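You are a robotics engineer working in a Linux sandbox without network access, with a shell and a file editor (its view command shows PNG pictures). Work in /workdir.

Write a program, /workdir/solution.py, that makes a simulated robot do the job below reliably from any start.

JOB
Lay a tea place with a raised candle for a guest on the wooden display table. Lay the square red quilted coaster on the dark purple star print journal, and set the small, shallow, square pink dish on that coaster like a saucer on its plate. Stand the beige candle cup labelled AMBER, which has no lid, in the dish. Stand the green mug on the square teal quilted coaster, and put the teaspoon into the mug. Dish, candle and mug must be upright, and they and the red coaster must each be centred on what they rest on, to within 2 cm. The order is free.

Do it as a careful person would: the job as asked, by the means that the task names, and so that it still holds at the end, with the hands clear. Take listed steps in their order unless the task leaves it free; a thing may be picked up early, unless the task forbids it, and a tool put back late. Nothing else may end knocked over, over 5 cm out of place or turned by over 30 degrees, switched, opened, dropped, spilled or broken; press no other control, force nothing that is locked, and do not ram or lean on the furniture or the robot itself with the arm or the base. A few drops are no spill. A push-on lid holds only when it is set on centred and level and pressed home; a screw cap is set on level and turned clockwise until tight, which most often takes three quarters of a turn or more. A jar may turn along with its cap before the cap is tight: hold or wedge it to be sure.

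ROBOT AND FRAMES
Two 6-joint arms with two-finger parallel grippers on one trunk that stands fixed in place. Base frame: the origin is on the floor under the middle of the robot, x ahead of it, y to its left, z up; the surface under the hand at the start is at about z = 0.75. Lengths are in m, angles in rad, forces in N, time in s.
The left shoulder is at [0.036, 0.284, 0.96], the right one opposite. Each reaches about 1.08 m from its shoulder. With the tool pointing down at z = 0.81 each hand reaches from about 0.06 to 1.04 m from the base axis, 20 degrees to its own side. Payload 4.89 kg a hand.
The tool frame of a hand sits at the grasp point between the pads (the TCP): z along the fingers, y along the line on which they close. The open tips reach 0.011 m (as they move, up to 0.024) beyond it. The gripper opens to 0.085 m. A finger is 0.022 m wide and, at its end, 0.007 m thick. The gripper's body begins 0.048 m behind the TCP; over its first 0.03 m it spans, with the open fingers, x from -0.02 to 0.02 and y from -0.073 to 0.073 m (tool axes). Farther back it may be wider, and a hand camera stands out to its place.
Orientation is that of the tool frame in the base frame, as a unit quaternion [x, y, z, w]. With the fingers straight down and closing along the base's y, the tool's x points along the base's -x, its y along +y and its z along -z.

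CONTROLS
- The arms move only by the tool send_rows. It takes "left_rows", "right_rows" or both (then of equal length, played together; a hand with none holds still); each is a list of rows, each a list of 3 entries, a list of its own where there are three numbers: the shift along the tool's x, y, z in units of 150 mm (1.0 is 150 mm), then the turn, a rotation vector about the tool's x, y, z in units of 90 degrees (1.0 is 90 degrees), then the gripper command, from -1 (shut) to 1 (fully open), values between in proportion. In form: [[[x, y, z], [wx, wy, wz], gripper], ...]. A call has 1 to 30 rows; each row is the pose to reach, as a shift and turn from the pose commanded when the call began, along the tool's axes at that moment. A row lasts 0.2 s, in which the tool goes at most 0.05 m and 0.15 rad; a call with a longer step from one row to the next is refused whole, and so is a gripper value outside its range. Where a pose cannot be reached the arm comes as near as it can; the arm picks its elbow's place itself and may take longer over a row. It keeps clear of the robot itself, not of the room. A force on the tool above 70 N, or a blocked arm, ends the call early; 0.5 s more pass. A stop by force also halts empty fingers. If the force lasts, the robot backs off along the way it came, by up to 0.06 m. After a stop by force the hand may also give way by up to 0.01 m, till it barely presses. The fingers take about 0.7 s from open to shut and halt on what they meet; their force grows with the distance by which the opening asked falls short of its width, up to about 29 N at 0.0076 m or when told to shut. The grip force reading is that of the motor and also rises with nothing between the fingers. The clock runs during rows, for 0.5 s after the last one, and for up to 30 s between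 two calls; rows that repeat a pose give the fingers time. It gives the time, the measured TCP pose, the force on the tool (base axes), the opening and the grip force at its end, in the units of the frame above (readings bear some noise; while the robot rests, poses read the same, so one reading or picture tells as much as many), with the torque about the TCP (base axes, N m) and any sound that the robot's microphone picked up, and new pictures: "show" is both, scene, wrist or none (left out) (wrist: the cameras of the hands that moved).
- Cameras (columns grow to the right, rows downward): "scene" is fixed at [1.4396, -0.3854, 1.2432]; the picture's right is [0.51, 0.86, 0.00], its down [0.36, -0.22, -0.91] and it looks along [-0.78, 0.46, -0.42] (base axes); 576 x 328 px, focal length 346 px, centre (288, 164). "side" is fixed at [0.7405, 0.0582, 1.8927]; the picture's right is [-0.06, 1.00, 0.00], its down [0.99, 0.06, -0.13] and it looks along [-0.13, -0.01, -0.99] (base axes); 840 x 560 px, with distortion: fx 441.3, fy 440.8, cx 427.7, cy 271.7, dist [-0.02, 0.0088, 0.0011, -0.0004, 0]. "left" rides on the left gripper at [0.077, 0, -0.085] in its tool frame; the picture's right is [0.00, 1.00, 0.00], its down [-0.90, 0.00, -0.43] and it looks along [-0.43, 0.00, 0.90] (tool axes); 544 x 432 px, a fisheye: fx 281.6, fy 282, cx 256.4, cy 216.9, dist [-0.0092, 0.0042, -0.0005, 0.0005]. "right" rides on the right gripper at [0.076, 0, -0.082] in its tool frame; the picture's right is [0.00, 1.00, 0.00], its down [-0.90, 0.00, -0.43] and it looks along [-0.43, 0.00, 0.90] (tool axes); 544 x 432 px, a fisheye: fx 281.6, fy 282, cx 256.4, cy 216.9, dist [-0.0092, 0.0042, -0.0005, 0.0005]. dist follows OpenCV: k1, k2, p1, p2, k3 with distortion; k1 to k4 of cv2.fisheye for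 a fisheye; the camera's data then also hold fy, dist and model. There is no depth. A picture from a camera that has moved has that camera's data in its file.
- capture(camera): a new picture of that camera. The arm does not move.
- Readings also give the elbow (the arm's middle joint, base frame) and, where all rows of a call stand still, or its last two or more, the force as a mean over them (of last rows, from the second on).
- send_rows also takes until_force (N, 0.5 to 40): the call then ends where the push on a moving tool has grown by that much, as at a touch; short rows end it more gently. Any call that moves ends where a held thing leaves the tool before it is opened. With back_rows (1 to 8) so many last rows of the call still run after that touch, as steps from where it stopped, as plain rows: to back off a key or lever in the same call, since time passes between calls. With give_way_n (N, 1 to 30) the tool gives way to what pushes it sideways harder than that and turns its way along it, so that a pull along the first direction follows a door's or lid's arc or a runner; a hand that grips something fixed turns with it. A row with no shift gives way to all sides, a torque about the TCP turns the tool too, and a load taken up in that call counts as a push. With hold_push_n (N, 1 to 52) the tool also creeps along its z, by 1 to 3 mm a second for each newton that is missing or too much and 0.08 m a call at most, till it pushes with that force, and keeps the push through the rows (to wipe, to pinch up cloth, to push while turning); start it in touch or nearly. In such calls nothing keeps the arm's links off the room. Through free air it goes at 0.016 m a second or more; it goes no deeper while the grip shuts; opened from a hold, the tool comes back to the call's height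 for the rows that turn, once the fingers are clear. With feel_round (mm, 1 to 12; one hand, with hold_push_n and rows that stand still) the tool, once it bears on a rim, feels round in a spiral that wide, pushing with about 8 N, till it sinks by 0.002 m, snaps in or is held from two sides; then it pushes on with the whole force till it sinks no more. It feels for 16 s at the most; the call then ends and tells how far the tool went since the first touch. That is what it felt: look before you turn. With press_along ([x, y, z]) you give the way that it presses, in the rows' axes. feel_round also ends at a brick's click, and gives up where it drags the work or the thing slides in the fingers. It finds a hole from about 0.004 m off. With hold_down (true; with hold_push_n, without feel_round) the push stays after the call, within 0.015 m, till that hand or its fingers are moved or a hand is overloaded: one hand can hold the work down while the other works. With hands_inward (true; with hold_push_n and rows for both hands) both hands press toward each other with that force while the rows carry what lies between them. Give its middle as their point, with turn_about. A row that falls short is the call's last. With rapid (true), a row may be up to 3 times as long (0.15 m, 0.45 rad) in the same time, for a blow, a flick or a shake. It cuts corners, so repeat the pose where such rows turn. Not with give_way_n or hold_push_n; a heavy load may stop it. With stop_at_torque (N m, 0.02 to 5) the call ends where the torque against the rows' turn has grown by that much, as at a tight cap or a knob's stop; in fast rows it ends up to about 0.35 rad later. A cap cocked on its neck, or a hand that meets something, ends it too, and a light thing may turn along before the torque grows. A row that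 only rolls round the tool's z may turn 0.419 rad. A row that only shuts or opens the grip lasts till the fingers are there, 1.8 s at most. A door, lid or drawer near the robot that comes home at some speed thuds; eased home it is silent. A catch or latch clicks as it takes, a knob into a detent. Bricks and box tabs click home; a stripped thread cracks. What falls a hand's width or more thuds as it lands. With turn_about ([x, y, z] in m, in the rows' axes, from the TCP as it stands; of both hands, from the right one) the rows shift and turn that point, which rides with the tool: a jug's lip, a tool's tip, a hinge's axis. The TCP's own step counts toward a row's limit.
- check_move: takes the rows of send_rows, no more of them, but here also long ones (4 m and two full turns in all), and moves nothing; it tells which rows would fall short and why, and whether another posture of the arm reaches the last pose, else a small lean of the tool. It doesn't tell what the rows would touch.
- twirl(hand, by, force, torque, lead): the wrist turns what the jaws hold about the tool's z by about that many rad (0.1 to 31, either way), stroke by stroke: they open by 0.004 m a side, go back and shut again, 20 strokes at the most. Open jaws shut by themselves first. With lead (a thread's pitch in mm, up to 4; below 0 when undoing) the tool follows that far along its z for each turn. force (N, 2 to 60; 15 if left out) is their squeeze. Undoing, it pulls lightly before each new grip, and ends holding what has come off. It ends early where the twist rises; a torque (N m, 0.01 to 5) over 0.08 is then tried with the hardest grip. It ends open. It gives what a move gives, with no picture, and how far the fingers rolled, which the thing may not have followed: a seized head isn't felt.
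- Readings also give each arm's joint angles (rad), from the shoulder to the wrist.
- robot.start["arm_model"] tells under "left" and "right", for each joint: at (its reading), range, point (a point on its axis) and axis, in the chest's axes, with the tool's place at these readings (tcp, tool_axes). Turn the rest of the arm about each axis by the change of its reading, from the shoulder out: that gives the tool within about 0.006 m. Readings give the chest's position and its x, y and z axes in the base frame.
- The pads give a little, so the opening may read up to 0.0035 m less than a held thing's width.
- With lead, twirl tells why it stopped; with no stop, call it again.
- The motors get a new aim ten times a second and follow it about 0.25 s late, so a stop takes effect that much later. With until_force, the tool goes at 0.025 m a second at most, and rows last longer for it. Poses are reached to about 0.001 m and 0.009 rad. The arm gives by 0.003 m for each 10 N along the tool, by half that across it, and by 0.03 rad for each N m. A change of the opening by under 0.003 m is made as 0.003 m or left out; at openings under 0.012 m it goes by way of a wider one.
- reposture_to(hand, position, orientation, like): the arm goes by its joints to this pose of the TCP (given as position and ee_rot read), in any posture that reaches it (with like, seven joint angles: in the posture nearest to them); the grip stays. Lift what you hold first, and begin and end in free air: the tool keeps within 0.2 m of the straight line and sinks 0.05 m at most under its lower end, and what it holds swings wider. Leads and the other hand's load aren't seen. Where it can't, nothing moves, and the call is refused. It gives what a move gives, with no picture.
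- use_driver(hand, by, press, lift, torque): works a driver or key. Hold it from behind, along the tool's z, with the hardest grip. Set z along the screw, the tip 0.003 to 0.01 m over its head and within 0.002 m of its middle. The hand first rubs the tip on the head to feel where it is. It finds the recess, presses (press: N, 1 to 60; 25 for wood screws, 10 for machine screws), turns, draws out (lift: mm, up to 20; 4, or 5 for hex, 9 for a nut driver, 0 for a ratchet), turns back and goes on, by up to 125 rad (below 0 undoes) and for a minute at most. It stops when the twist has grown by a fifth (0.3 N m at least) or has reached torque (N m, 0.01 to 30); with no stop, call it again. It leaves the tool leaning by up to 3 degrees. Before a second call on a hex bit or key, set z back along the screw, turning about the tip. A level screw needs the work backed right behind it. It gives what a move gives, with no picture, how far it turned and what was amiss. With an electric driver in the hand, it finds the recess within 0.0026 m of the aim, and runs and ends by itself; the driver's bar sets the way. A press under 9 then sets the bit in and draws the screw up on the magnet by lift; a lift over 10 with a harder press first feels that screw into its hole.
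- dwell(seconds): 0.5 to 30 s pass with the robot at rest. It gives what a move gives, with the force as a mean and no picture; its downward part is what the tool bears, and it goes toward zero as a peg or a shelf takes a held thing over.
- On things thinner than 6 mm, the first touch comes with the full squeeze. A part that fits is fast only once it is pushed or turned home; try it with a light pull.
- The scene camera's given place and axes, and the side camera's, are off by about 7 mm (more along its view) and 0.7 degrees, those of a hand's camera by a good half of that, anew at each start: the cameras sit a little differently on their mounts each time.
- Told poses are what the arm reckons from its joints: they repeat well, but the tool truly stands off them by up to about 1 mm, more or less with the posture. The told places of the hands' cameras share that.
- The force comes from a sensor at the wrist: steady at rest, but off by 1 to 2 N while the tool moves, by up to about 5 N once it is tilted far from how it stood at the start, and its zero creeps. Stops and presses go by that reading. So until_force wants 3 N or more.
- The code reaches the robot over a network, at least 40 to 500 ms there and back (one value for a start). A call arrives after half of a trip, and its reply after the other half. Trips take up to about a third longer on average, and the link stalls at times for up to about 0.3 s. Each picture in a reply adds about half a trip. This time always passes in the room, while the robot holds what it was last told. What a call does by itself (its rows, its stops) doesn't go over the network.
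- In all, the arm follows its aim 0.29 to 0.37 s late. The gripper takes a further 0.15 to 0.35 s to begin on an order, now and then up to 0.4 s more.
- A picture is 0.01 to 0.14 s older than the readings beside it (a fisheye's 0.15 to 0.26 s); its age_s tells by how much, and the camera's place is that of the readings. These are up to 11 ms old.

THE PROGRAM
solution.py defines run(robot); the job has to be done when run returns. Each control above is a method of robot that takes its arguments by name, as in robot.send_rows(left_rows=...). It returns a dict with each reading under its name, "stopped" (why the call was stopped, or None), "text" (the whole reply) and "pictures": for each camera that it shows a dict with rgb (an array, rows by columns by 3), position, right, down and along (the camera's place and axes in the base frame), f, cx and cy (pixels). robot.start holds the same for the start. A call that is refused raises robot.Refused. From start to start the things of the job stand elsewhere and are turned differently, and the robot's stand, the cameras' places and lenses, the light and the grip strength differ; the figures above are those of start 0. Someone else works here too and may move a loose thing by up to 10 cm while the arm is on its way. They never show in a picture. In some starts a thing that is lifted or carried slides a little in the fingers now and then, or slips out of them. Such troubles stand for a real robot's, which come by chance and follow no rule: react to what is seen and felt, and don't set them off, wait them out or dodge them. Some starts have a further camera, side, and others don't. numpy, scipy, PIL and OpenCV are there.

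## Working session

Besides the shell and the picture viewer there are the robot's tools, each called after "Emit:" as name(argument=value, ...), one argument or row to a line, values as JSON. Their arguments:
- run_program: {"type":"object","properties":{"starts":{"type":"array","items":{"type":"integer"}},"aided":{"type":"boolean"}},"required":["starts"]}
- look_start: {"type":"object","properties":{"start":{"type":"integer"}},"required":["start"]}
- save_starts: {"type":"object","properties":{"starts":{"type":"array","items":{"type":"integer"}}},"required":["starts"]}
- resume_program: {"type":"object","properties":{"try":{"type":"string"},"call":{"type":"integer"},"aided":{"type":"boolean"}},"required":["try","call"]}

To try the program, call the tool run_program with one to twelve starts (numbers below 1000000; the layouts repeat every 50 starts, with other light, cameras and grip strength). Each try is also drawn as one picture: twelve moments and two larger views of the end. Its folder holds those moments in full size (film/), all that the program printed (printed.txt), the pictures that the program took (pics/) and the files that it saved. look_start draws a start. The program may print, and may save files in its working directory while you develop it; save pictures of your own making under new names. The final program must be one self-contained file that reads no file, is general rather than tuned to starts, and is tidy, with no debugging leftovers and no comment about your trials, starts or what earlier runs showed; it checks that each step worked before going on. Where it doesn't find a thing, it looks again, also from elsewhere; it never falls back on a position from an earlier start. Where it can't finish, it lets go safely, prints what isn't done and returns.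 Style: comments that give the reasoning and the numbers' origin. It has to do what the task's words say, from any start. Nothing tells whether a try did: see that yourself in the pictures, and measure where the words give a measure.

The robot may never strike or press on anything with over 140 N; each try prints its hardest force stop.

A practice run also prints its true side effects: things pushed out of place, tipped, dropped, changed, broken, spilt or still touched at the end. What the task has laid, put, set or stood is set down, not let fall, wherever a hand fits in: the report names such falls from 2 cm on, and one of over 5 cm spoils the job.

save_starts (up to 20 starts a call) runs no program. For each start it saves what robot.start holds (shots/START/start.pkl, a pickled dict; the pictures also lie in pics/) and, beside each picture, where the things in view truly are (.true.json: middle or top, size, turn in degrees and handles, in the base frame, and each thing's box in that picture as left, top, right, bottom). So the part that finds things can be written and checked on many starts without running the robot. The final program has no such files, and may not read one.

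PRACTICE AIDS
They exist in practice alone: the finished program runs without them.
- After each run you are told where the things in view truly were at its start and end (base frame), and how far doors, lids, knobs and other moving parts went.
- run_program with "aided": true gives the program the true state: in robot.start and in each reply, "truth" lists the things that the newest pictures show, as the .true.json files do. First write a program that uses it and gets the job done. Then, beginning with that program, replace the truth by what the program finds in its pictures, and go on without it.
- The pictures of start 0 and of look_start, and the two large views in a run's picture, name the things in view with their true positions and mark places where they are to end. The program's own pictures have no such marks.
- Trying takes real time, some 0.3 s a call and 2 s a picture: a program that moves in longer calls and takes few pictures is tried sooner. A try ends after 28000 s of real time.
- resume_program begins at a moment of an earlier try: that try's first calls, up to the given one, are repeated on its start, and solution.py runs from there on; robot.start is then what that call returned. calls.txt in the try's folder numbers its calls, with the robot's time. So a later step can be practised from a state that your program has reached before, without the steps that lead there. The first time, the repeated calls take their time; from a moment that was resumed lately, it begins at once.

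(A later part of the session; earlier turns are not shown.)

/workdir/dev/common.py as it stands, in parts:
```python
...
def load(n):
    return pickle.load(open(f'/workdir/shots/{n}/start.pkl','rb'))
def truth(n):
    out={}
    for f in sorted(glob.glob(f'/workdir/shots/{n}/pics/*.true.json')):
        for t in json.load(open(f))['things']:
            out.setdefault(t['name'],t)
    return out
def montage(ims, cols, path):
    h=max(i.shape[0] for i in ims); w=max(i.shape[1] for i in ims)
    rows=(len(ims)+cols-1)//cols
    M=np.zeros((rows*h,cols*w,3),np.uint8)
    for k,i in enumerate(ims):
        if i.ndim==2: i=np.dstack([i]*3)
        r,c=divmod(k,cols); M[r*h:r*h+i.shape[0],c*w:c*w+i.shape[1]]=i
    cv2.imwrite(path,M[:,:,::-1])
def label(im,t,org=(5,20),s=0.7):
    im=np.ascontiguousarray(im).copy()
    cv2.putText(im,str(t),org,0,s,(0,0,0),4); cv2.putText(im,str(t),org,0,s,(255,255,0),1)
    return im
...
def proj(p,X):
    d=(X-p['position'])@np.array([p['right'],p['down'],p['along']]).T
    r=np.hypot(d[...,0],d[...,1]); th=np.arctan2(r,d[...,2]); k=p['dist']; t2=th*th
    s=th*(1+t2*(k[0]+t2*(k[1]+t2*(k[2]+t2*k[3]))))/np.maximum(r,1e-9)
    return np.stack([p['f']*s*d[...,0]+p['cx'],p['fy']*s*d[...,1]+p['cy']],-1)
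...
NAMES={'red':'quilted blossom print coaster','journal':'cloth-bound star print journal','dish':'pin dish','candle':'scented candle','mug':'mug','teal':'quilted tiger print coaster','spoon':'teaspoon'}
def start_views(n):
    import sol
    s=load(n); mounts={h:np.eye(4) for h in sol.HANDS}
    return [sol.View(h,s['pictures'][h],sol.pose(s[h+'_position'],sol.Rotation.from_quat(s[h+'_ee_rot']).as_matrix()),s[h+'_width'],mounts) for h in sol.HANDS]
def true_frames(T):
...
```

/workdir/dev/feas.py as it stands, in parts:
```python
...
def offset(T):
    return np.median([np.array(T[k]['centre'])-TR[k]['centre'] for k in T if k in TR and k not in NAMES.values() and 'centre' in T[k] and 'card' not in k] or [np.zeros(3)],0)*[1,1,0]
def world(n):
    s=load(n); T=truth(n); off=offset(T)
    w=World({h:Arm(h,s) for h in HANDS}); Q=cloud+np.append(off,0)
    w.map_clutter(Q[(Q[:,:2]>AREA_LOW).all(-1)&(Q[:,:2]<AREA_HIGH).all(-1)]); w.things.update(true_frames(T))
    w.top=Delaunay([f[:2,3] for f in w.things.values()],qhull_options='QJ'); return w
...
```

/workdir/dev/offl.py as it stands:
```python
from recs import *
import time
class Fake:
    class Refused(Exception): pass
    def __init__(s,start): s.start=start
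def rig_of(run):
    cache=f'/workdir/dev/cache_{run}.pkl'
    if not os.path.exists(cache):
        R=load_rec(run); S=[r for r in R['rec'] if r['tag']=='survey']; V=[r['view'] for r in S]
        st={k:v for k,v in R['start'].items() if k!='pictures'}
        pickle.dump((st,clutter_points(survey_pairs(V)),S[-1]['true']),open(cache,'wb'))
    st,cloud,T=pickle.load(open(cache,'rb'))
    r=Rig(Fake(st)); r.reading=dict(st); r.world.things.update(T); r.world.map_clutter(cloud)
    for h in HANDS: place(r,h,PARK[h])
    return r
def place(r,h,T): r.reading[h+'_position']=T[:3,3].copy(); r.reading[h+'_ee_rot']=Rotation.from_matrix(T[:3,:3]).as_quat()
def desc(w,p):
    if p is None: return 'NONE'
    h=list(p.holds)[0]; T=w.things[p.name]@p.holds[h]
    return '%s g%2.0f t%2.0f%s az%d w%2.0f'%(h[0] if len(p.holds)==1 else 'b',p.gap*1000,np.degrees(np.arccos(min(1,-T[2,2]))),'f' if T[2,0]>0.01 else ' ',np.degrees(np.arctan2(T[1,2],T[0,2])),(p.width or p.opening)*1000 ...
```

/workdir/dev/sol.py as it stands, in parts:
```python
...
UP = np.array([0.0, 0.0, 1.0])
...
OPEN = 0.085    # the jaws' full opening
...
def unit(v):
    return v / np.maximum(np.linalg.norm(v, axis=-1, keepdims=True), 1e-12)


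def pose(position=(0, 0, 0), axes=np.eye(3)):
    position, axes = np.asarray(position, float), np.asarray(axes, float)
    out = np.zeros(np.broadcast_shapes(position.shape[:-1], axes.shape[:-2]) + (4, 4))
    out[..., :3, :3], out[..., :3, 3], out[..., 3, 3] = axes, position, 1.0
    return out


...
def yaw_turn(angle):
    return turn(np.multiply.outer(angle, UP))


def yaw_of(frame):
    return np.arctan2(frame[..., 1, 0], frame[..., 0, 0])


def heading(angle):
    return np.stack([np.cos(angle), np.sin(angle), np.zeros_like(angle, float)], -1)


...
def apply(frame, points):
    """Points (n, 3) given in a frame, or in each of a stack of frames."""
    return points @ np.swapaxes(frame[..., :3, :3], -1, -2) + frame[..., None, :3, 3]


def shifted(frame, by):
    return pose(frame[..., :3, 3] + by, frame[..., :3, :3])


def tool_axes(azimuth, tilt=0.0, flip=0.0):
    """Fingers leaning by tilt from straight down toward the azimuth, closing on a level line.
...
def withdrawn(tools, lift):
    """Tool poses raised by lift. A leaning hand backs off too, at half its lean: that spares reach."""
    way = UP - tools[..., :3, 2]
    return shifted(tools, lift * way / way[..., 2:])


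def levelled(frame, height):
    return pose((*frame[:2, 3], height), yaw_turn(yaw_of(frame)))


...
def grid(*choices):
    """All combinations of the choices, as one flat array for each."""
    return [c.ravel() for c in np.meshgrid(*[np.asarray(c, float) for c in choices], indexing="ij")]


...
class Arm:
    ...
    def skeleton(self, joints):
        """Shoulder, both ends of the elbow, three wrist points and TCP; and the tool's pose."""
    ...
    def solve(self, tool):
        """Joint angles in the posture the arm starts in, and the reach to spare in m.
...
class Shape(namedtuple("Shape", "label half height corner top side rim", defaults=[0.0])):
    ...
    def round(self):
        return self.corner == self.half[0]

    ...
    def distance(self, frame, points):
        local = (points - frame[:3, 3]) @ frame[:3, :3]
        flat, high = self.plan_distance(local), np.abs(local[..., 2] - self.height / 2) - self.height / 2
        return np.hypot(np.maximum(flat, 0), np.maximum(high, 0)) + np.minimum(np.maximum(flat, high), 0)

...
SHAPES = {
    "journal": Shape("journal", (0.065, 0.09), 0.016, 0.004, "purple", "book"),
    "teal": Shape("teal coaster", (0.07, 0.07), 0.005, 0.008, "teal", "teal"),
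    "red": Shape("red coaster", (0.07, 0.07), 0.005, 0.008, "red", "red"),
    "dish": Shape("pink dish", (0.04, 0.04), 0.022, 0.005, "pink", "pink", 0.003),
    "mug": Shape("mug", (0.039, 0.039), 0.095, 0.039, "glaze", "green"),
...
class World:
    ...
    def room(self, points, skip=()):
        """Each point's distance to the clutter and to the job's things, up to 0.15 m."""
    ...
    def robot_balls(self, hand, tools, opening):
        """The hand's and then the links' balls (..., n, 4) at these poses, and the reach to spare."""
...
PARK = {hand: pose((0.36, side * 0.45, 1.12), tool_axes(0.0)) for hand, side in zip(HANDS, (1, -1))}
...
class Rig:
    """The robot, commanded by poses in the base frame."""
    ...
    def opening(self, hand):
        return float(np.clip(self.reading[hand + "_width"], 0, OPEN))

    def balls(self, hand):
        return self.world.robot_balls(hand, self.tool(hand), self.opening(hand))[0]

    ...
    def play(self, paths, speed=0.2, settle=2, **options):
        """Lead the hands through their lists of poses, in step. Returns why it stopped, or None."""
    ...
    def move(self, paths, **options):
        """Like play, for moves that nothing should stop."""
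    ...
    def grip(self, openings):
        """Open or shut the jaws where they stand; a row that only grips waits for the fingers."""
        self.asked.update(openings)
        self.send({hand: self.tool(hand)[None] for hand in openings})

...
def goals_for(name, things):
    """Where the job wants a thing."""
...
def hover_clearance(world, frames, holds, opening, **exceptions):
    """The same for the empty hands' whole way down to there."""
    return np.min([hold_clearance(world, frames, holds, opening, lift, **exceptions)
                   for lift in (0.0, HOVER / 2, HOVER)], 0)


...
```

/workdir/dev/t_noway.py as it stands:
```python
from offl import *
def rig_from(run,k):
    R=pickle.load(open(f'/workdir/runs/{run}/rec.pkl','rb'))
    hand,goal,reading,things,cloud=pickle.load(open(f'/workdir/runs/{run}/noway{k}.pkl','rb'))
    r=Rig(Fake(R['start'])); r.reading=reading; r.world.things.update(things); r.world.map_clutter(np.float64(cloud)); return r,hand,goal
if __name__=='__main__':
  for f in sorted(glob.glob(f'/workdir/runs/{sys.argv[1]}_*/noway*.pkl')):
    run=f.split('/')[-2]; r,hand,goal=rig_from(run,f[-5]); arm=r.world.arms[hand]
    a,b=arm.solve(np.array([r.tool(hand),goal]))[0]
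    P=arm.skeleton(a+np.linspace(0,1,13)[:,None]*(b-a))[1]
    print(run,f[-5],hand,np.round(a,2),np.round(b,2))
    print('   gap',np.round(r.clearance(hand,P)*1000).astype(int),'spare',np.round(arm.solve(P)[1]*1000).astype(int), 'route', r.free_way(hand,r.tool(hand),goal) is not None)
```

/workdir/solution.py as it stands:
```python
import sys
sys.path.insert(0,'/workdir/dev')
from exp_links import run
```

```bash
cd /workdir/dev; python3 - <<'EOF'
from common import *
for n in (1,2,5,6,7,9,13,16):
    T=truth(n); print(n,{k:np.round(T[v]['centre'][:2],2).tolist() for k,v in NAMES.items() if k in('mug','dish','candle','journal') and v in T},T['mug']['yaw'])
print([ (k,{a:b for a,b in v.items() if a!='box'}) for k,v in truth(12).items() if 'tote' in k or 'roll' in k])
EOF
```

```text
1 {'journal': [0.72, 0.19], 'dish': [0.86, -0.03], 'candle': [0.9, 0.14], 'mug': [0.64, -0.04]} -90.0
2 {'journal': [0.74, 0.17], 'dish': [0.97, -0.04], 'candle': [1.03, 0.1], 'mug': [0.66, -0.14]} -90.0
5 {'journal': [0.56, 0.17], 'dish': [0.77, -0.02], 'candle': [0.95, 0.1], 'mug': [0.58, -0.02]} -90.0
6 {'journal': [0.7, 0.19], 'dish': [0.88, -0.05], 'candle': [0.95, 0.15], 'mug': [0.73, -0.02]} -90.0
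7 {'journal': [0.72, 0.21], 'dish': [0.92, 0.06], 'candle': [0.99, 0.22], 'mug': [0.61, -0.03]} -90.0
9 {'journal': [0.78, 0.18], 'dish': [0.9, 0.03], 'candle': [0.96, 0.15], 'mug': [0.66, -0.04]} -90.0
13 {'journal': [0.7, 0.16], 'dish': [0.95, -0.1], 'candle': [1.01, 0.08], 'mug': [0.62, -0.13]} -90.0
16 {'journal': [0.64, 0.12], 'dish': [0.85, -0.04], 'candle': [0.86, 0.1], 'mug': [0.56, -0.11]} -90.0
[('ticket roll', {'name': 'ticket roll', 'centre': [0.7, -0.1, 0.778], 'size': [0.06, 0.06, 0.056], 'yaw': -90.0, 'tilt': 0, 'foot_top_z': [0.75, 0.806]})]
```

```bash
cd /workdir; cat > dev/exp_links.py <<'EOF'
import sys,pickle
sys.path.insert(0,'/workdir/dev')
from sol import *
from common import true_frames
def run(robot):
    g=Rig(robot); T={}
    def see():
        r=robot.capture(camera='scene')
        for t in r['truth']: T[t['name']]=t
        return true_frames(T)['mug'][:3,3], T['mug'].get('tilt',0)
    g.move(PARK); last=None
    for name,h,k,ang,z,d0 in PROBES:
        arm=g.world.arms[h]; sg=arm.mirror[1]
        def at(W,tilt=88):
            p=np.array(W)+(0.25,0,0.1); az=0
            for _ in range(12):
                tool=pose(p,tool_axes(az,math.radians(tilt),1)); q=arm.solve(tool)[0]
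                p=p+W-arm.skeleton(q)[0][k]; az=sg*(-q[0]+0.3)
            return tool
        def goto(tool,speed=0.15):
            a,b=arm.solve(np.array([g.tool(h),tool]))[0]
            st=g.play({h:arm.skeleton(a+np.linspace(0,1,12)[1:,None]*(b-a))[1]},speed=speed,settle=3)
            if st: print(st)
        m,_=see(); ahead=unit((m-arm.base*arm.mirror)*(1,1,0)); d=yaw_turn(sg*math.radians(ang))@ahead
        W=lambda s,zz=z: np.array([*(m-s*d)[:2],zz])
        goto(at(W(d0,0.98))); goto(at(W(d0)),0.08)
        for s in np.arange(d0,0.06,-0.006):
            if s<d0: g.play({h:at(W(s))},speed=0.02,settle=2)
            m2,tl=see(); lean=[x for x in g.reading if 'lean' in x]
            if np.linalg.norm(m2-m)>0.003 or tl>1 or lean: break
        q=arm.solve(g.tool(h))[0]; P=arm.skeleton(q)[0]; a=heading(-q[0]); v=(m2-P[k])*(1,sg,0)
        B=g.balls(h); gap=SHAPES['mug'].distance(pose(m2),B[:,:3])-B[:,3]
        print(name,'s',round(s,3),'moved',np.round((m2-m)*1000),'tilt',tl,lean,'dist-r %.1f'%(1000*(np.linalg.norm(v)-0.039)),'dir %.0f'%np.degrees(math.atan2(v@np.cross(UP,a),v@a)),'z %.3f'%P[k][2],'model gap %.1f ball %d'%(gap.min()*1000,gap.argmin()),'q',np.round(q,2))
        goto(at(W(s+0.02)),0.05); goto(at(W(s+0.02,0.98)),0.1); goto(PARK[h],0.2)
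PROBES=[('w1 side','right',3,100,0.845,0.135),('w1 45','right',3,55,0.845,0.135),('w1 ahead','right',3,15,0.845,0.135),('w1 back','right',3,135,0.845,0.15),('w2 side','left',4,-80,0.86,0.12),('w2 side low','left',4,-80,0.90,0.12),('w2 ahead low','left',4,0,0.89,0.12)]
EOF
```

```text
(no output)
```

Emit:
run_program(
  starts=[2],
  aided=true,
)

```text
start 2: the program ran to its end; ended at 247 s after 174 calls; force stops 0; side effects: none; picture: runs/019_start2/film.png
truly, at the start (base frame, m): quilted blossom print coaster middle [0.5, 0.19, 0.752], turned -90.0 degrees; cloth-bound star print journal middle [0.743, 0.169, 0.758], turned 149.0 degrees; pin dish middle [0.968, -0.044, 0.761], turned -165.0 degrees; scented candle middle [1.03, 0.096, 0.794], turned -132.0 degrees; mug middle [0.657, -0.137, 0.797], turned -90.0 degrees; quilted tiger print coaster middle [0.479, 0.002, 0.752], turned -165.0 degrees; teaspoon middle [0.497, -0.295, 0.757], turned -121.0 degrees; quilted tiger print clutch middle [0.891, 0.511, 1.034], turned -93.0 degrees; folded orange grove print pyjama shorts middle [0.566, 0.449, 0.802], turned -92.0 degrees; folded orange grove print pyjama shorts middle [0.561, 0.446, 0.781], turned -90.0 degrees; folded orange grove print pyjama shorts middle [0.556, 0.449, 0.76], turned -92.0 degrees; quilted tiger print tote bag middle [0.976, 0.518, 1.053], turned -93.0 degrees; star print scrunchie middle [0.794, 0.548, 0.765], turned -90.0 degrees
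truly, at the end (base frame, m): quilted blossom print coaster middle [0.5, 0.19, 0.752], turned -90.0 degrees; cloth-bound star print journal middle [0.743, 0.169, 0.758], turned 149.0 degrees; pin dish middle [0.968, -0.044, 0.761], turned -165.0 degrees; scented candle middle [1.03, 0.096, 0.794], turned -132.0 degrees; mug middle [0.661, -0.151, 0.797], turned -86.0 degrees; quilted tiger print coaster middle [0.479, 0.002, 0.752], turned -165.0 degrees; teaspoon middle [0.497, -0.295, 0.757], turned -121.0 degrees; folded orange grove print pyjama shorts middle [0.566, 0.449, 0.802], turned -92.0 degrees; folded orange grove print pyjama shorts middle [0.561, 0.446, 0.781], turned -90.0 degrees; folded orange grove print pyjama shorts middle [0.556, 0.449, 0.76], turned -92.0 degrees
truly, parts that move: embossing press lever turns from 0 (shut) to 58 (open) degrees: -0 at the start, -0 to -0 on the way, -0 at the end; ticket printer print key slides from 0 (shut) to 2 (open) mm: -0 at the start, -0 to -0 on the way, -0 at the end; ticket printer lid turns from 0 (shut) to 105 (open) degrees: -0 at the start, -0 to -0 on the way, -0 at the end; embossing press ram slides from 0 (shut) to 27 (open) mm: -0 at the start, -0 to -0 on the way, -0 at the end; ticket printer power dial turns from 0 (shut) to 90 (open) degrees: 0 at the start, 0 to 0 on the way, 0 at the end
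w1 side s 0.087 moved [ 3. -8.  0.] tilt 0 ['the right forearm leant on something, up to 8 N'] dist-r 64.3 dir 106 z 0.849 model gap 6.4 ball 44 q [ 0.59  1.21  1.09  3.81  1.88 -3.06]
w1 45 s 0.087 moved [ 1. -2. -2.] tilt 2 [] dist-r 59.0 dir 64 z 0.850 model gap 2.8 ball 44 q [ 0.58  1.09  1.38  3.98  1.88 -3.06]
w1 ahead s 0.093 moved [ 4. -1.  0.] tilt 1 [] dist-r 62.6 dir 24 z 0.850 model gap 16.7 ball 44 q [ 0.5   1.03  1.54  4.08  1.9  -3.06]
w1 back s 0.12 moved [-2. -6.  0.] tilt 0 ['the right forearm leant on something, up to 14 N'] dist-r 92.4 dir 140 z 0.851 model gap 25.1 ball 41 q [ 0.56  1.39  0.68  3.57  1.87 -3.06]
w2 side s 0.066 moved [-2. -2. -2.] tilt 2 [] dist-r 35.6 dir -94 z 0.865 model gap -6.5 ball 47 q [ 0.49  1.49  0.41  3.42  1.87 -3.06]
w2 side low s 0.066 moved [0. 0. 0.] tilt 0 [] dist-r 34.0 dir -93 z 0.904 model gap 2.8 ball 47 q [ 0.49  1.41  0.48  3.41  1.86 -3.06]
w2 ahead low s 0.066 moved [0. 0. 0.] tilt 0 [] dist-r 31.9 dir -11 z 0.894 model gap -3.2 ball 47 q [ 0.56  1.23  0.9   3.65  1.87 -3.06]
```

```bash
cd /workdir/dev; python3 - <<'EOF'
from common import *
print([(n,np.round(load(n)['pictures']['scene']['position'][:2],2).tolist()) for n in (0,1,2,12,19,20,21,24,27)])
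s=open('feas.py').read()
a=s.index('REF='); b=s.index('def world')
s=s[:a]+'''def offset(s):
    return np.append(np.round((s['pictures']['scene']['position']-load(12)['pictures']['scene']['position'])[:2]/0.05)*0.05,0)
'''+s[b:]
s=s.replace('off=offset(T)','off=offset(s)'); open('feas.py','w').write(s)
EOF
sleep 45; tail -3 /tmp/f1.txt; pgrep -f feas.py
```

```text
[(0, [1.44, -0.39]), (1, [1.76, 0.08]), (2, [1.46, -0.27]), (12, [1.55, 0.11]), (19, [1.25, -0.44]), (20, [1.3, -0.53]), (21, [0.23, 0.64]), (24, [1.28, -0.52]), (27, [1.55, -0.19])]
    w.map_clutter(Q[(Q[:,:2]>AREA_LOW).all(-1)&(Q[:,:2]<AREA_HIGH).all(-1)]); w.things.update(true_frames(T)); w.off=off
                                            ^^^^^^^^^^^^^^^^^^^^^^
ValueError: operands could not be broadcast together with shapes (94544,4) (3,) 
```

```bash
cd /workdir/dev; python3 - <<'EOF'
from common import *
REF={'folded orange grove print pyjama shorts':[np.array((0.511,0.448))],'ticket printer':[np.array((0.96,-0.18))]}
TT={n:truth(n) for n in range(40)}; OFF={}
for _ in range(4):
  for n,T in TT.items():
    if n in OFF: continue
    d=[np.array(T[k]['centre'][:2])-np.median(v,0) for k,v in REF.items() if k in T]
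    if d:
        OFF[n]=np.round(np.median(d,0)/0.05)*0.05
        for k,t in T.items():
            if k not in NAMES.values() and 'centre' in t and 'card' not in k and 'tag' not in k: REF.setdefault(k,[]).append(np.array(t['centre'][:2])-OFF[n])
print([(n,*np.round(OFF[n]*100).astype(int).tolist()) if n in OFF else (n,list(TT[n])) for n in range(40)])
pickle.dump(OFF,open('offs.pkl','wb'))
s=open('feas.py').read()
a=s.index('def offset'); b=s.index('def world')
s=s[:a]+"OFF=pickle.load(open('offs.pkl','rb'))\n"+s[b:]
s=s.replace('off=offset(s)','off=np.append(OFF.get(n,(0,0)),0)'); open('feas.py','w').write(s)
EOF
```

```text
[(0, 0, 0), (1, 5, 0), (2, 5, 0), (3, 0, 0), (4, -5, -5), (5, -10, 0), (6, 5, 0), (7, 0, 5), (8, -5, -5), (9, 5, 5), (10, 0, 5), (11, 0, -5), (12, 0, 0), (13, 0, -5), (14, 5, 0), (15, 0, -5), (16, -5, -5), (17, 0, 0), (18, -5, 0), (19, -15, 5), (20, 0, -5), (21, 0, 0), (22, 0, 0), (23, 0, 0), (24, -10, 0), (25, 0, 0), (26, -15, 5), (27, 0, 0), (28, 0, 0), (29, -5, 0), (30, 0, -5), (31, 0, -5), (32, 0, 5), (33, 5, 0), (34, -15, -5), (35, 0, -5), (36, -10, 10), (37, -5, 5), (38, -5, 0), (39, 0, 0)]
```

```bash
cd /workdir/dev; export OMP_NUM_THREADS=1; (python3 feas.py $(seq 0 19) > /tmp/f1.txt 2>&1 &) ; timeout 570 python3 feas.py $(seq 20 39) > /tmp/f2.txt 2>&1; sleep 5; cat /tmp/f1.txt /tmp/f2.txt | sed 's/  */ /g'
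```

```text
 0 R(3>[ 0 -5]) b g19 t 0 |M r g29 t 0 |D l g10 t50 w|C NONE|S r g32 t 0 [106 15] [0 0]
 1 R b g14 t 0 |M r g28 t 0 |D r g10 t 0 |C l g29 t15 |S r g25 t 0 [90 14] [5 0]
 2 R(8>[0 1]) b g13 t 0 |M r g28 t 0 |D r g13 t30 w|C l g28 t40 |S l g28 t 0 [103 10] [5 0]
 3 R(3>[0 1]) b g12 t 0 |M l g29 t 0 |D r g11 t15f|C l g25 t55 |S l g28 t 0 [101 11] [0 0]
 4 R b g24 t 0 |M l g29 t 0 |D r g13 t15f w|C r g43 t15 |S r g16 t 0 [84 7] [-5 -5]
 5 R b g24 t 0 |M r g28 t 0 |D r g10 t 0 |C r g39 t40 |S l g32 t 0 [95 10] [-10 0]
 6 R b g18 t 0 |M l g29 t 0 |D r g10 t 0 |C l g24 t15 |S r g32 t 0 [95 15] [5 0]
 7 R b g21 t 0 |M r g28 t 0 |D l g11 t15 |C l g23 t55 |S r g25 t 0 [99 22] [0 5]
 8 R(9>[0 3]) b g16 t 0 |M r g28 t 0 |D r g10 t 0 |C l g27 t15 |S l g32 t 0 [80 12] [-5 -5]
 9 R b g24 t 0 |M r g23 t 0 |D r g11 t15 |C l g35 t15 |S l g30 t 0 [96 15] [5 5]
10 R b g18 t 0 |M l g29 t 0 |D r g11 t15 |C l g24 t30 |S r g28 t 0 [89 23] [0 5]
11 R(-3>[1 2]) b g18 t 0 |M l g29 t 0 |D r g13 t44 w|C r g26 t15 |S l g28 t 0 [86 10] [ 0 -5]
12 R b g24 t 0 |M l g29 t 0 |D r g10 t 0 |C NONE|S r g32 t 0 [106 14] [0 0]
13 R(5>[ 0 -2]) b g20 t 0 |M l g29 t 0 |D r g12 t 0 w|C l g24 t55 |S r g32 t 0 [101 8] [ 0 -5]
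14 R b g21 t 0 |M r g28 t 0 |D r g13 t30 w|C l g12 t30 |S r g30 t 0 [96 18] [5 0]
15 R b g24 t 0 |M l g29 t 0 |D r g10 t 0 |C NONE|S r g32 t 0 [106 7] [ 0 -5]
16 R b g24 t 0 |M r g26 t 0 |D r g10 t 0 |C r g30 t15f|S l g32 t 0 [86 10] [-5 -5]
17 R b g17 t 0 |M l g29 t 0 |D r g13 t15f w|C l g25 t48 |S r g32 t 0 [100 12] [0 0]
18 R b g24 t 0 |M l g29 t 0 |D r g10 t 0 |C r g26 t40f|S r g32 t 0 [94 14] [-5 0]
19 R(->[ 2 -3]) b g20 t 0 |M l g29 t 0 |D r g12 t 0 w|C r g29 t30 |S r g32 t 0 [89 15] [-15 5]
20 R b g23 t 0 |M r g28 t 0 |D r g10 t 0 |C r g20 t55 |S r g28 t 0 [98 13] [ 0 -5]
21 R b g24 t 0 |M l g29 t 0 |D r g10 t 0 |C l g35 t 0 |S r g28 t 0 [84 15] [0 0]
22 R b g17 t 0 |M r g28 t 0 |D r g10 t 0 |C l g 6 t61 |S r g28 t 0 [104 13] [0 0]
23 R(3>[ 0 -1]) b g14 t 0 |M l g29 t 0 |D r g13 t15f w|C l g 6 t61f|S l g26 t 0 [105 10] [0 0]
24 R b g24 t 0 |M r g28 t 0 |D r g10 t 0 |C r g23 t48 |S r g28 t 0 [98 10] [-10 0]
25 R b g17 t 0 |M l g29 t 0 |D r g10 t 0 |C l g13 t61 |S r g32 t 0 [104 11] [0 0]
26 R(8>[ 1 -2]) b g18 t 0 |M r g29 t 0 |D r g13 t15 w|C r g41 t 0 |S l g28 t 0 [61 16] [-15 5]
27 R b g24 t 0 |M r g28 t 0 |D r g13 t30 w|C NONE|S r g32 t 0 [107 11] [0 0]
28 R b g17 t 0 |M r g28 t 0 |D r g10 t 0 |C l g27 t30 |S l g32 t 0 [95 10] [0 0]
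29 R b g13 t 0 |M l g29 t 0 |D r g13 t30 w|C r g27 t30 |S r g28 t 0 [88 15] [-5 0]
30 R(6>[0 1]) b g12 t 0 |M r g29 t 0 |D r g10 t 0 |C l g26 t 0 |S l g28 t 0 [83 11] [ 0 -5]
31 R(2>[ 0 -2]) b g16 t 0 |M r g29 t 0 |D r g12 t 0 w|C l g23 t55 |S l g32 t 0 [101 9] [ 0 -5]
32 R b g20 t 0 |M l g29 t 0 |D r g12 t 0 w|C l g40 t15 |S r g32 t 0 [90 17] [0 5]
33 R b g13 t 0 |M r g28 t 0 |D l g14 t44 w|C l g25 t30 |S r g24 t 0 [95 16] [5 0]
34 R b g24 t 0 |M l g29 t 0 |D r g10 t 0 |C r g36 t40 |S r g27 t 0 [93 12] [-15 -5]
35 R b g24 t 0 |M r g23 t 0 |D r g10 t 0 |C r g28 t30f|S r g32 t 0 [92 11] [ 0 -5]
36 R(->[ 2 -1]) b g16 t 0 |M r g28 t 0 |D l g13 t15 w|C l g35 t30f|S l g28 t 0 [86 23] [-10 10]
37 R b g24 t 0 |M r g28 t 0 |D r g10 t 0 |C l g25 t15 |S r g32 t 0 [84 22] [-5 5]
38 R(->[ 9 -3]) b g13 t 0 |M r g29 t 0 |D r g10 t 0 |C r g30 t30 |S r g32 t 0 [90 14] [-5 0]
39 R b g21 t 0 |M l g29 t 0 |D r g13 t30 w|C l g27 t15 |S r g-1 t 0 [90 14] [0 0]
```

```bash
cd /workdir/dev; cat > t_far.py <<'EOF'
from feas import *
print({k:v for k,v in truth(2)['quilted tiger print tote bag'].items()})
for n in map(int,sys.argv[1:]):
    w=world(n)
    for name in ('red','mug','dish'): w.things[name]=goals_for(name,w.things)[0][0]
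    out=[]
    for back in (0,0.009,0.016,0.022,0.028):
        az,tilt,flip=grid(np.radians(np.arange(-30,75,3)),np.radians([30,40,48,52,56,60,63,66,69,72,75]),(0,1))
        place_=np.reshape(-back*np.sin(tilt),(-1,1))*heading(az)+(0.068+0.006*np.sin(tilt)+max(back-0.009,0)*np.cos(tilt))[:,None]*UP
        H=pose(place_,tool_axes(az,tilt,flip)); s=''
        for h in HANDS:
            g=hover_clearance(w,levelled(w.things['candle'],TABLE_Z)@pose(axes=yaw_turn(-yaw_of(w.things['candle']))),{h:H},OPEN,touching=('candle',)); k=np.argmax(g)
            s+=' %s%.0f(t%.0f%s a%.0f)'%(h[0],g[k]*1000,np.degrees(tilt[k]),'f'*int(flip[k]),np.degrees(az[k])) if g[k]>-0.5 else ' %s-'%h[0]
        out.append('b%.0f:%s'%(back*1000,s))
    print(n,' | '.join(out))
EOF
OMP_NUM_THREADS=1 python3 t_far.py 0 12 15 27 22 23
```

```text
{'name': 'quilted tiger print tote bag', 'centre': [0.976, 0.518, 1.053], 'size': [0.559, 0.207, 0.606], 'yaw': -93.0, 'tilt': 0, 'foot_top_z': [0.75, 1.356], 'box': [230, 249, 573, 525]}
0 b0: l-9(t66 a3) r- | b9: l-3(t63 a6) r- | b16: l3(t63 a6) r- | b22: l6(t60 a6) r- | b28: l11(t60 a6) r-
12 b0: l-17(t69 a0) r- | b9: l-10(t69 a0) r- | b16: l-4(t66 a3) r- | b22: l1(t66 a3) r- | b28: l6(t66 a3) r-
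15 b0: l-18(t69 a-6) r- | b9: l-10(t69 a-3) r- | b16: l-4(t69 a-3) r- | b22: l1(t66 a-3) r- | b28: l7(t66 a-3) r-
27 b0: l-28(t69 a-6) r- | b9: l-20(t69 a-6) r- | b16: l-14(t69 a-6) r- | b22: l-9(t66 a-6) r- | b28: l-2(t66 a15) r-
22 b0: l1(t63 a0) r- | b9: l8(t63 a27) r- | b16: l13(t63 a27) r- | b22: l18(t63 a27) r- | b28: l22(t63 a27) r-
23 b0: l-1(t66 a15) r- | b9: l8(t63 a18) r- | b16: l15(t66 a18) r- | b22: l19(t66 a18) r- | b28: l24(t66 a18) r-
```

```bash
cd /workdir/dev; cat > t_far2.py <<'EOF'
from t_noway import *
from t_ghost import cloud_of
import matplotlib; 
EOF
cat > t_far2.py <<'EOF'
from t_noway import *
from t_ghost import cloud_of
r,hand,goal=rig_from('016_start12',1); w=r.world
T=withdrawn(r.tool('left'),-0.07); print(np.round(T[:3,3],3))
c=w.cloud; c=c[(c[:,0]>0.78)&(c[:,0]<1.1)&(c[:,1]>0.18)&(c[:,1]<0.4)]
ims=[]
for lift in (0.02,0,-0.02,-0.045):
    B=w.robot_balls('left',withdrawn(T,lift),OPEN)[0]
    d=np.linalg.norm(c[:,None,:3]-B[None,:,:3],axis=-1)-B[:,3]; g=np.sort(d,0)[8]; j=np.argmin(g); m=w.room(B[:,:3])-B[:,3]
    print(lift,'cloud gap %.0f ball %d'%(g[j]*1000,j),B[j].round(3),'at',c[np.argsort(d[:,j])[8],:3].round(3),'map %.0f'%(m[28:].min()*1000))
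B=w.robot_balls('left',T,OPEN)[0]
for z in (0.79,0.83,0.87,0.91,0.96,1.02,1.06,1.1):
    im=np.full((300,330,3),255,np.uint8); px=lambda p:(int((p[1]-0.08)*1000),int((p[0]-0.74)*1000))
    for p in c[np.abs(c[:,2]-z)<0.012]: cv2.circle(im,px(p),1,(0,0,0),-1)
    for b in B:
        if abs(b[2]-z)<b[3]: cv2.circle(im,px(b),int(1000*math.sqrt(b[3]**2-(b[2]-z)**2)),(255,0,0),1)
    F=pose((0.926,0.518,0),yaw_turn(math.radians(-93))); cv2.polylines(im,[np.int32([px(p) for p in apply(F,np.array([(0.2795,0.1035,0),(0.2795,-0.1035,0),(-0.28,-0.1035,0),(-0.28,0.1035,0)]))])],True,(0,160,0))
    ims.append(label(im,z,s=0.5))
montage(ims,4,'../view/a.png')
EOF
OMP_NUM_THREADS=1 python3 t_far2.py
```

```text
[1.028 0.144 0.87 ]
0.02 cloud gap 28 ball 43 [0.777 0.276 0.893 0.062] at [0.861 0.31  0.901] map 23
0 cloud gap 12 ball 43 [0.79  0.276 0.873 0.062] at [0.863 0.291 0.864] map 11
-0.02 cloud gap 0 ball 43 [0.803 0.276 0.853 0.062] at [0.862 0.291 0.867] map 0
-0.045 cloud gap -10 ball 43 [0.819 0.276 0.828 0.062] at [0.857 0.311 0.822] map -13
```

View /workdir/view/a.png

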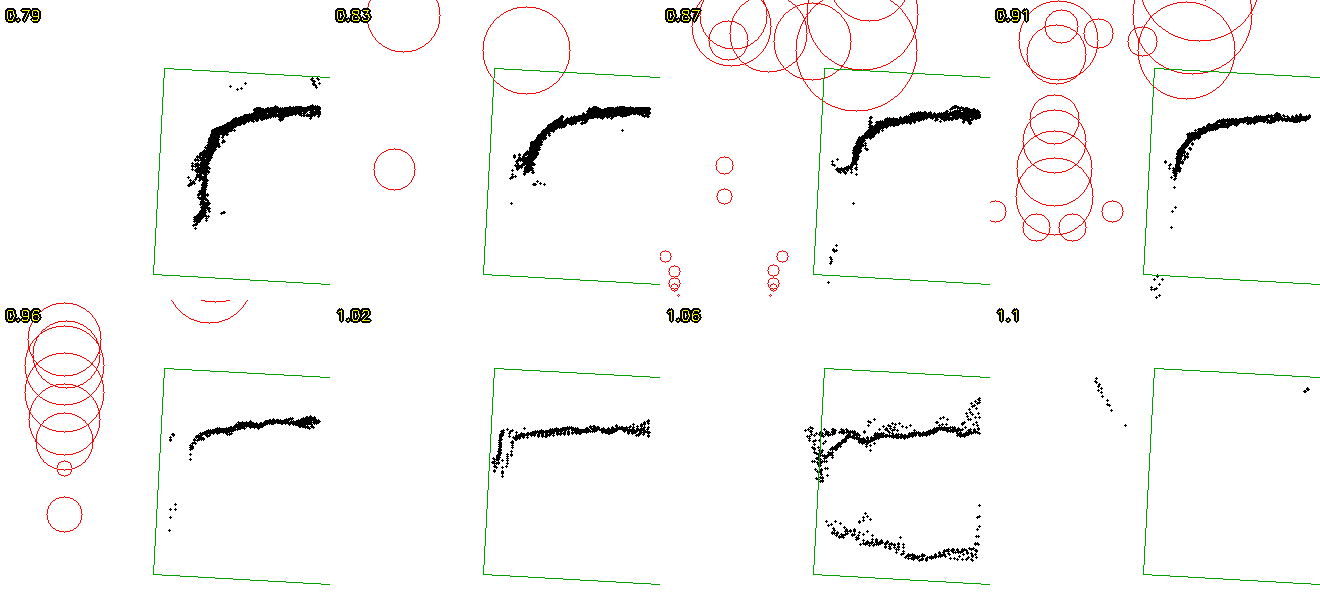

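```bash
cd /workdir; cat > dev/exp_far.py <<'EOF'
import sys,pickle
sys.path.insert(0,'/workdir/dev')
from sol import *
from common import true_frames
def run(robot):
    g=Rig(robot); T={t['name']:t for t in robot.start['truth']}; h='left'; arm=g.world.arms[h]
    def see():
        for t in robot.capture(camera='scene')['truth']: T[t['name']]=t
        return true_frames(T)['candle'], T['scented candle'].get('tilt',0)
    def goto(tool,speed=0.15):
        a,b=arm.solve(np.array([g.tool(h),tool]))[0]
        st=g.play({h:arm.skeleton(a+np.linspace(0,1,12)[1:,None]*(b-a))[1]},speed=speed,settle=3)
        if st: print(st)
    g.move({'right':PARK['right']}); C,_=see(); print('base',arm.base)
    if C[0,3]>1.0:
        def at(W,turn_,tilt=88):
            p=np.array(W)+(0.2,-0.1,0.1); az=0
            for _ in range(30):
                tool=pose(p,tool_axes(az,math.radians(tilt),1)); q=arm.solve(tool)[0]
                p=p+0.7*(W-arm.skeleton(q)[0][3]); az=-q[0]+turn_
            return tool
        goto(at((0.6,0.2,0.95),-0.3))
        for (x,y),(dx,dy),z in (((0.76,0.34),(1,0),0.835),((0.76,0.30),(1,0),0.835),((0.76,0.27),(1,0),0.835),((0.77,0.24),(1,0),0.835),((0.78,0.22),(1,0),0.835),((0.815,0.18),(0,1),0.835),((0.76,0.275),(1,0),0.88),((0.77,0.24),(1,0),0.88)):
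            tr=-0.45 if y>0.26 else -0.15; z=max(z,0.88) if y>0.32 else z
            goto(at((x-0.02*dx,y-0.02*dy,z+0.03),tr)); goto(at((x,y,z),tr),0.05); lean=None
            for s in np.arange(0.003,0.075,0.003):
                t=at((x+s*dx,y+s*dy,z),tr)
                if arm.solve(t)[1]<0: lean='reach'; break
                st=g.play({h:t},speed=0.02,settle=1); lean=[k for k in g.reading if 'leant' in k] or st
                if lean: break
            print(np.round(arm.skeleton(arm.solve(g.tool(h))[0])[0][3],3),'cmd',round(x+s*dx,3),round(y+s*dy,3),lean)
            goto(at((x-0.02*dx,y-0.02*dy,z),tr),0.05)
    else:
        for back in (0.016,0.022,0.028,0.034):
            C,_=see(); t=math.radians(66); az=math.radians(-10)
            tool=pose(C[:3,3]-back*math.sin(t)*heading(az)+(0.068+0.006*math.sin(t)+(back-0.016)*math.cos(t)*0)*UP,tool_axes(az,t,1))
            goto(withdrawn(tool,0.09)); g.play({h:tool},speed=0.05); g.grip({h:0.0}); w=g.opening(h); C1,t1=see()
            g.play({h:shifted(tool,0.026*UP)},speed=0.04); C2,t2=see(); c2=T['scented candle']['centre']
            g.play({h:shifted(tool,(0.04,0,0.026))},speed=0.1); g.play({h:shifted(tool,(0,0,0.026))},speed=0.1); C3,t3=see(); c3=T['scented candle']['centre']
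            st=g.play({h:shifted(tool,-0.008*UP)},speed=0.01,until_force=4); dz=g.tool(h)[2,3]-tool[2,3]
            g.grip({h:OPEN}); g.play({h:withdrawn(tool,0.09)},speed=0.08); C4,t4=see(); mid=C[:3,3]+0.044*UP
            print(back,'w %.1f'%(w*1000),'grip shift',np.round((C1-C)[:3,3]*1000),t1,'lifted',np.round((c2-mid)*1000),t2,'moved',np.round((c3-mid)*1000),t3,'touch %.1f'%(dz*1000),'end',np.round((C4-C)[:3,3]*1000),t4,[k for k in g.reading if 'leant' in k])
EOF
printf "import sys\nsys.path.insert(0,'/workdir/dev')\nfrom exp_far import run\n" > solution.py
```

```text
(no output)
```

Emit:
run_program(
  starts=[12,4],
  aided=true,
)

```text
start 12: the program ran to its end; ended at 57 s after 28 calls; force stops 0; side effects: none; picture: runs/020_start12/film.png
truly, at the start (base frame, m): quilted blossom print coaster middle [0.431, 0.159, 0.752], turned -65.0 degrees; cloth-bound star print journal middle [0.67, 0.19, 0.758], turned -90.0 degrees; pin dish middle [0.857, -0.051, 0.761], turned 9.0 degrees; scented candle middle [1.064, 0.143, 0.794], turned 174.0 degrees; mug middle [0.758, 0.014, 0.797], turned -90.0 degrees; quilted tiger print coaster middle [0.495, -0.055, 0.752], turned 50.0 degrees; teaspoon middle [0.431, -0.32, 0.757], turned 6.0 degrees; ticket roll middle [0.7, -0.1, 0.778], turned -90.0 degrees; thank-you card middle [0.69, -0.25, 0.75], turned -88.0 degrees; folded orange grove print pyjama shorts middle [0.516, 0.449, 0.802], turned -92.0 degrees; folded orange grove print pyjama shorts middle [0.511, 0.446, 0.781], turned -90.0 degrees; thank-you card middle [0.69, -0.36, 0.75], turned -92.0 degrees; folded orange grove print pyjama shorts middle [0.506, 0.449, 0.76], turned -92.0 degrees; quilted tiger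 print clutch middle [0.841, 0.511, 1.034], turned -93.0 degrees
truly, at the end (base frame, m): quilted blossom print coaster middle [0.431, 0.159, 0.752], turned -65.0 degrees; cloth-bound star print journal middle [0.67, 0.19, 0.758], turned -90.0 degrees; pin dish middle [0.859, -0.053, 0.761], turned 9.0 degrees; scented candle middle [1.064, 0.143, 0.794], turned 174.0 degrees; mug middle [0.772, -0.028, 0.797], turned -103.0 degrees; quilted tiger print coaster middle [0.495, -0.055, 0.752], turned 50.0 degrees; teaspoon middle [0.431, -0.32, 0.757], turned 6.0 degrees; ticket printer lid middle [1.044, -0.18, 0.844], turned to -0.0 degrees (shut 0.0, open 105.0); ticket printer print key middle [0.966, -0.218, 0.842], slid to -0.0 (shut 0.0, open 0.002); ticket printer middle [0.96, -0.18, 0.795], turned -90.0 degrees; ticket printer power dial middle [1.01, -0.25, 0.8], turned to 0.0 degrees (shut 0.0, open 90.0); ticket roll middle [0.7, -0.1, 0.778], turned -90.0 degrees; embossing press lever middle [0.956, -0.41, 1.013], turned to -0.0 degrees (shut 0.0, open 58.0); thank-you card middle [0.69, -0.25, 0.75], turned -88.0 degrees; security tag pin middle [0.815, -0.342, 0.765], turned -90.0 degrees; security tag middle [0.815, -0.35, 0.76], turned -90.0 degrees
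truly, parts that move: ticket printer print key slides from 0 (shut) to 2 (open) mm: -0 at the start, -0 to -0 on the way, -0 at the end; ticket printer lid turns from 0 (shut) to 105 (open) degrees: -0 at the start, -0 to -0 on the way, -0 at the end; ticket printer power dial turns from 0 (shut) to 90 (open) degrees: 0 at the start, 0 to 0 on the way, 0 at the end; embossing press lever turns from 0 (shut) to 58 (open) degrees: -0 at the start, -0 to -0 on the way, -0 at the end; embossing press ram slides from 0 (shut) to 27 (open) mm: -0 at the start, -0 to -0 on the way, -0 at the end
base [0.0599 0.42   0.96  ]
[0.743 0.327 0.9  ] cmd 0.763 0.34 reach
[0.755 0.304 0.849] cmd 0.763 0.3 reach
[0.751 0.275 0.848] cmd 0.763 0.27 reach
[0.757 0.249 0.848] cmd 0.773 0.24 reach
[0.764 0.229 0.85 ] cmd 0.783 0.22 reach
[0.802 0.187 0.85 ] cmd 0.815 0.183 reach
[0.762 0.264 0.887] cmd 0.763 0.275 reach
[0.758 0.251 0.893] cmd 0.773 0.24 reach

start 4: the program ran to its end; ended at 83 s after 59 calls; force stops 0; side effects: none; picture: runs/020_start4/film.png
truly, at the start (base frame, m): quilted blossom print coaster middle [0.413, 0.14, 0.752], turned -118.0 degrees; cloth-bound star print journal middle [0.624, 0.128, 0.758], turned 82.0 degrees; pin dish middle [0.955, -0.021, 0.761], turned -108.0 degrees; scented candle middle [0.84, 0.067, 0.794], turned 108.0 degrees; mug middle [0.679, -0.049, 0.797], turned -90.0 degrees; quilted tiger print coaster middle [0.439, -0.115, 0.752], turned 145.0 degrees; teaspoon middle [0.362, -0.272, 0.757], turned -154.0 degrees; quilted tiger print clutch middle [0.791, 0.461, 1.034], turned -93.0 degrees; ticket roll middle [0.65, -0.15, 0.778], turned -90.0 degrees; folded orange grove print pyjama shorts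 middle [0.466, 0.399, 0.802], turned -92.0 degrees; thank-you card middle [0.64, -0.3, 0.75], turned -88.0 degrees; folded orange grove print pyjama shorts middle [0.461, 0.396, 0.781], turned -90.0 degrees; folded orange grove print pyjama shorts middle [0.456, 0.399, 0.76], turned -92.0 degrees; thank-you card middle [0.64, -0.41, 0.75], turned -92.0 degrees; security tag pin middle [0.765, -0.392, 0.765], turned -90.0 degrees; quilted tiger print tote bag middle [0.876, 0.468, 1.053], turned -93.0 degrees
truly, at the end (base frame, m): quilted blossom print coaster middle [0.413, 0.14, 0.752], turned -118.0 degrees; cloth-bound star print journal middle [0.624, 0.128, 0.758], turned 82.0 degrees; pin dish middle [0.955, -0.021, 0.761], turned -108.0 degrees; scented candle middle [0.788, 0.002, 0.794], turned 123.0 degrees; mug middle [0.679, -0.049, 0.797], turned -90.0 degrees; quilted tiger print coaster middle [0.439, -0.115, 0.752], turned 145.0 degrees; teaspoon middle [0.362, -0.272, 0.757], turned -154.0 degrees; ticket roll middle [0.65, -0.15, 0.778], turned -90.0 degrees; ticket printer middle [0.91, -0.23, 0.795], turned -90.0 degrees; ticket printer print key middle [0.916, -0.268, 0.842], slid to -0.0 (shut 0.0, open 0.002); ticket printer lid middle [0.994, -0.23, 0.844], turned to -0.0 degrees (shut 0.0, open 105.0); thank-you card middle [0.64, -0.3, 0.75], turned -88.0 degrees; ticket printer power dial middle [0.96, -0.3, 0.8], turned to 0.0 degrees (shut 0.0, open 90.0); quilted tiger print clutch middle [0.791, 0.461, 1.034], turned -93.0 degrees; quilted tiger print tote bag middle [0.876, 0.468, 1.053], turned -93.0 degrees
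truly, parts that move: ticket printer print key slides from 0 (shut) to 2 (open) mm: -0 at the start, -0 to -0 on the way, -0 at the end; ticket printer lid turns from 0 (shut) to 105 (open) degrees: -0 at the start, -0 to -0 on the way, -0 at the end; ticket printer power dial turns from 0 (shut) to 90 (open) degrees: 0 at the start, 0 to 0 on the way, 0 at the end
base [0.0601 0.4201 0.9599]
0.016 w 0.0 grip shift [  4. -19.   0.] 0 lifted [ 22. -24.   0.] 0 moved [ 32. -23.   4.] 7 touch 33.6 end [ 35. -23.   0.] 0 []
0.022 w 0.0 grip shift [0. 0. 0.] 0 lifted [0. 0. 0.] 0 moved [0. 0. 0.] 0 touch 23.4 end [-15.  -2.   0.] 0 []
0.028 w 65.9 grip shift [0. 0. 0.] 0 lifted [0. 0. 0.] 0 moved [ 0.  0. 25.] 0 touch 11.8 end [6. 0. 0.] 0 []
0.034 w 0.0 grip shift [0. 0. 0.] 0 lifted [0. 0. 0.] 0 moved [0. 0. 0.] 0 touch 22.2 end [-78. -40.   0.] 0 []
```

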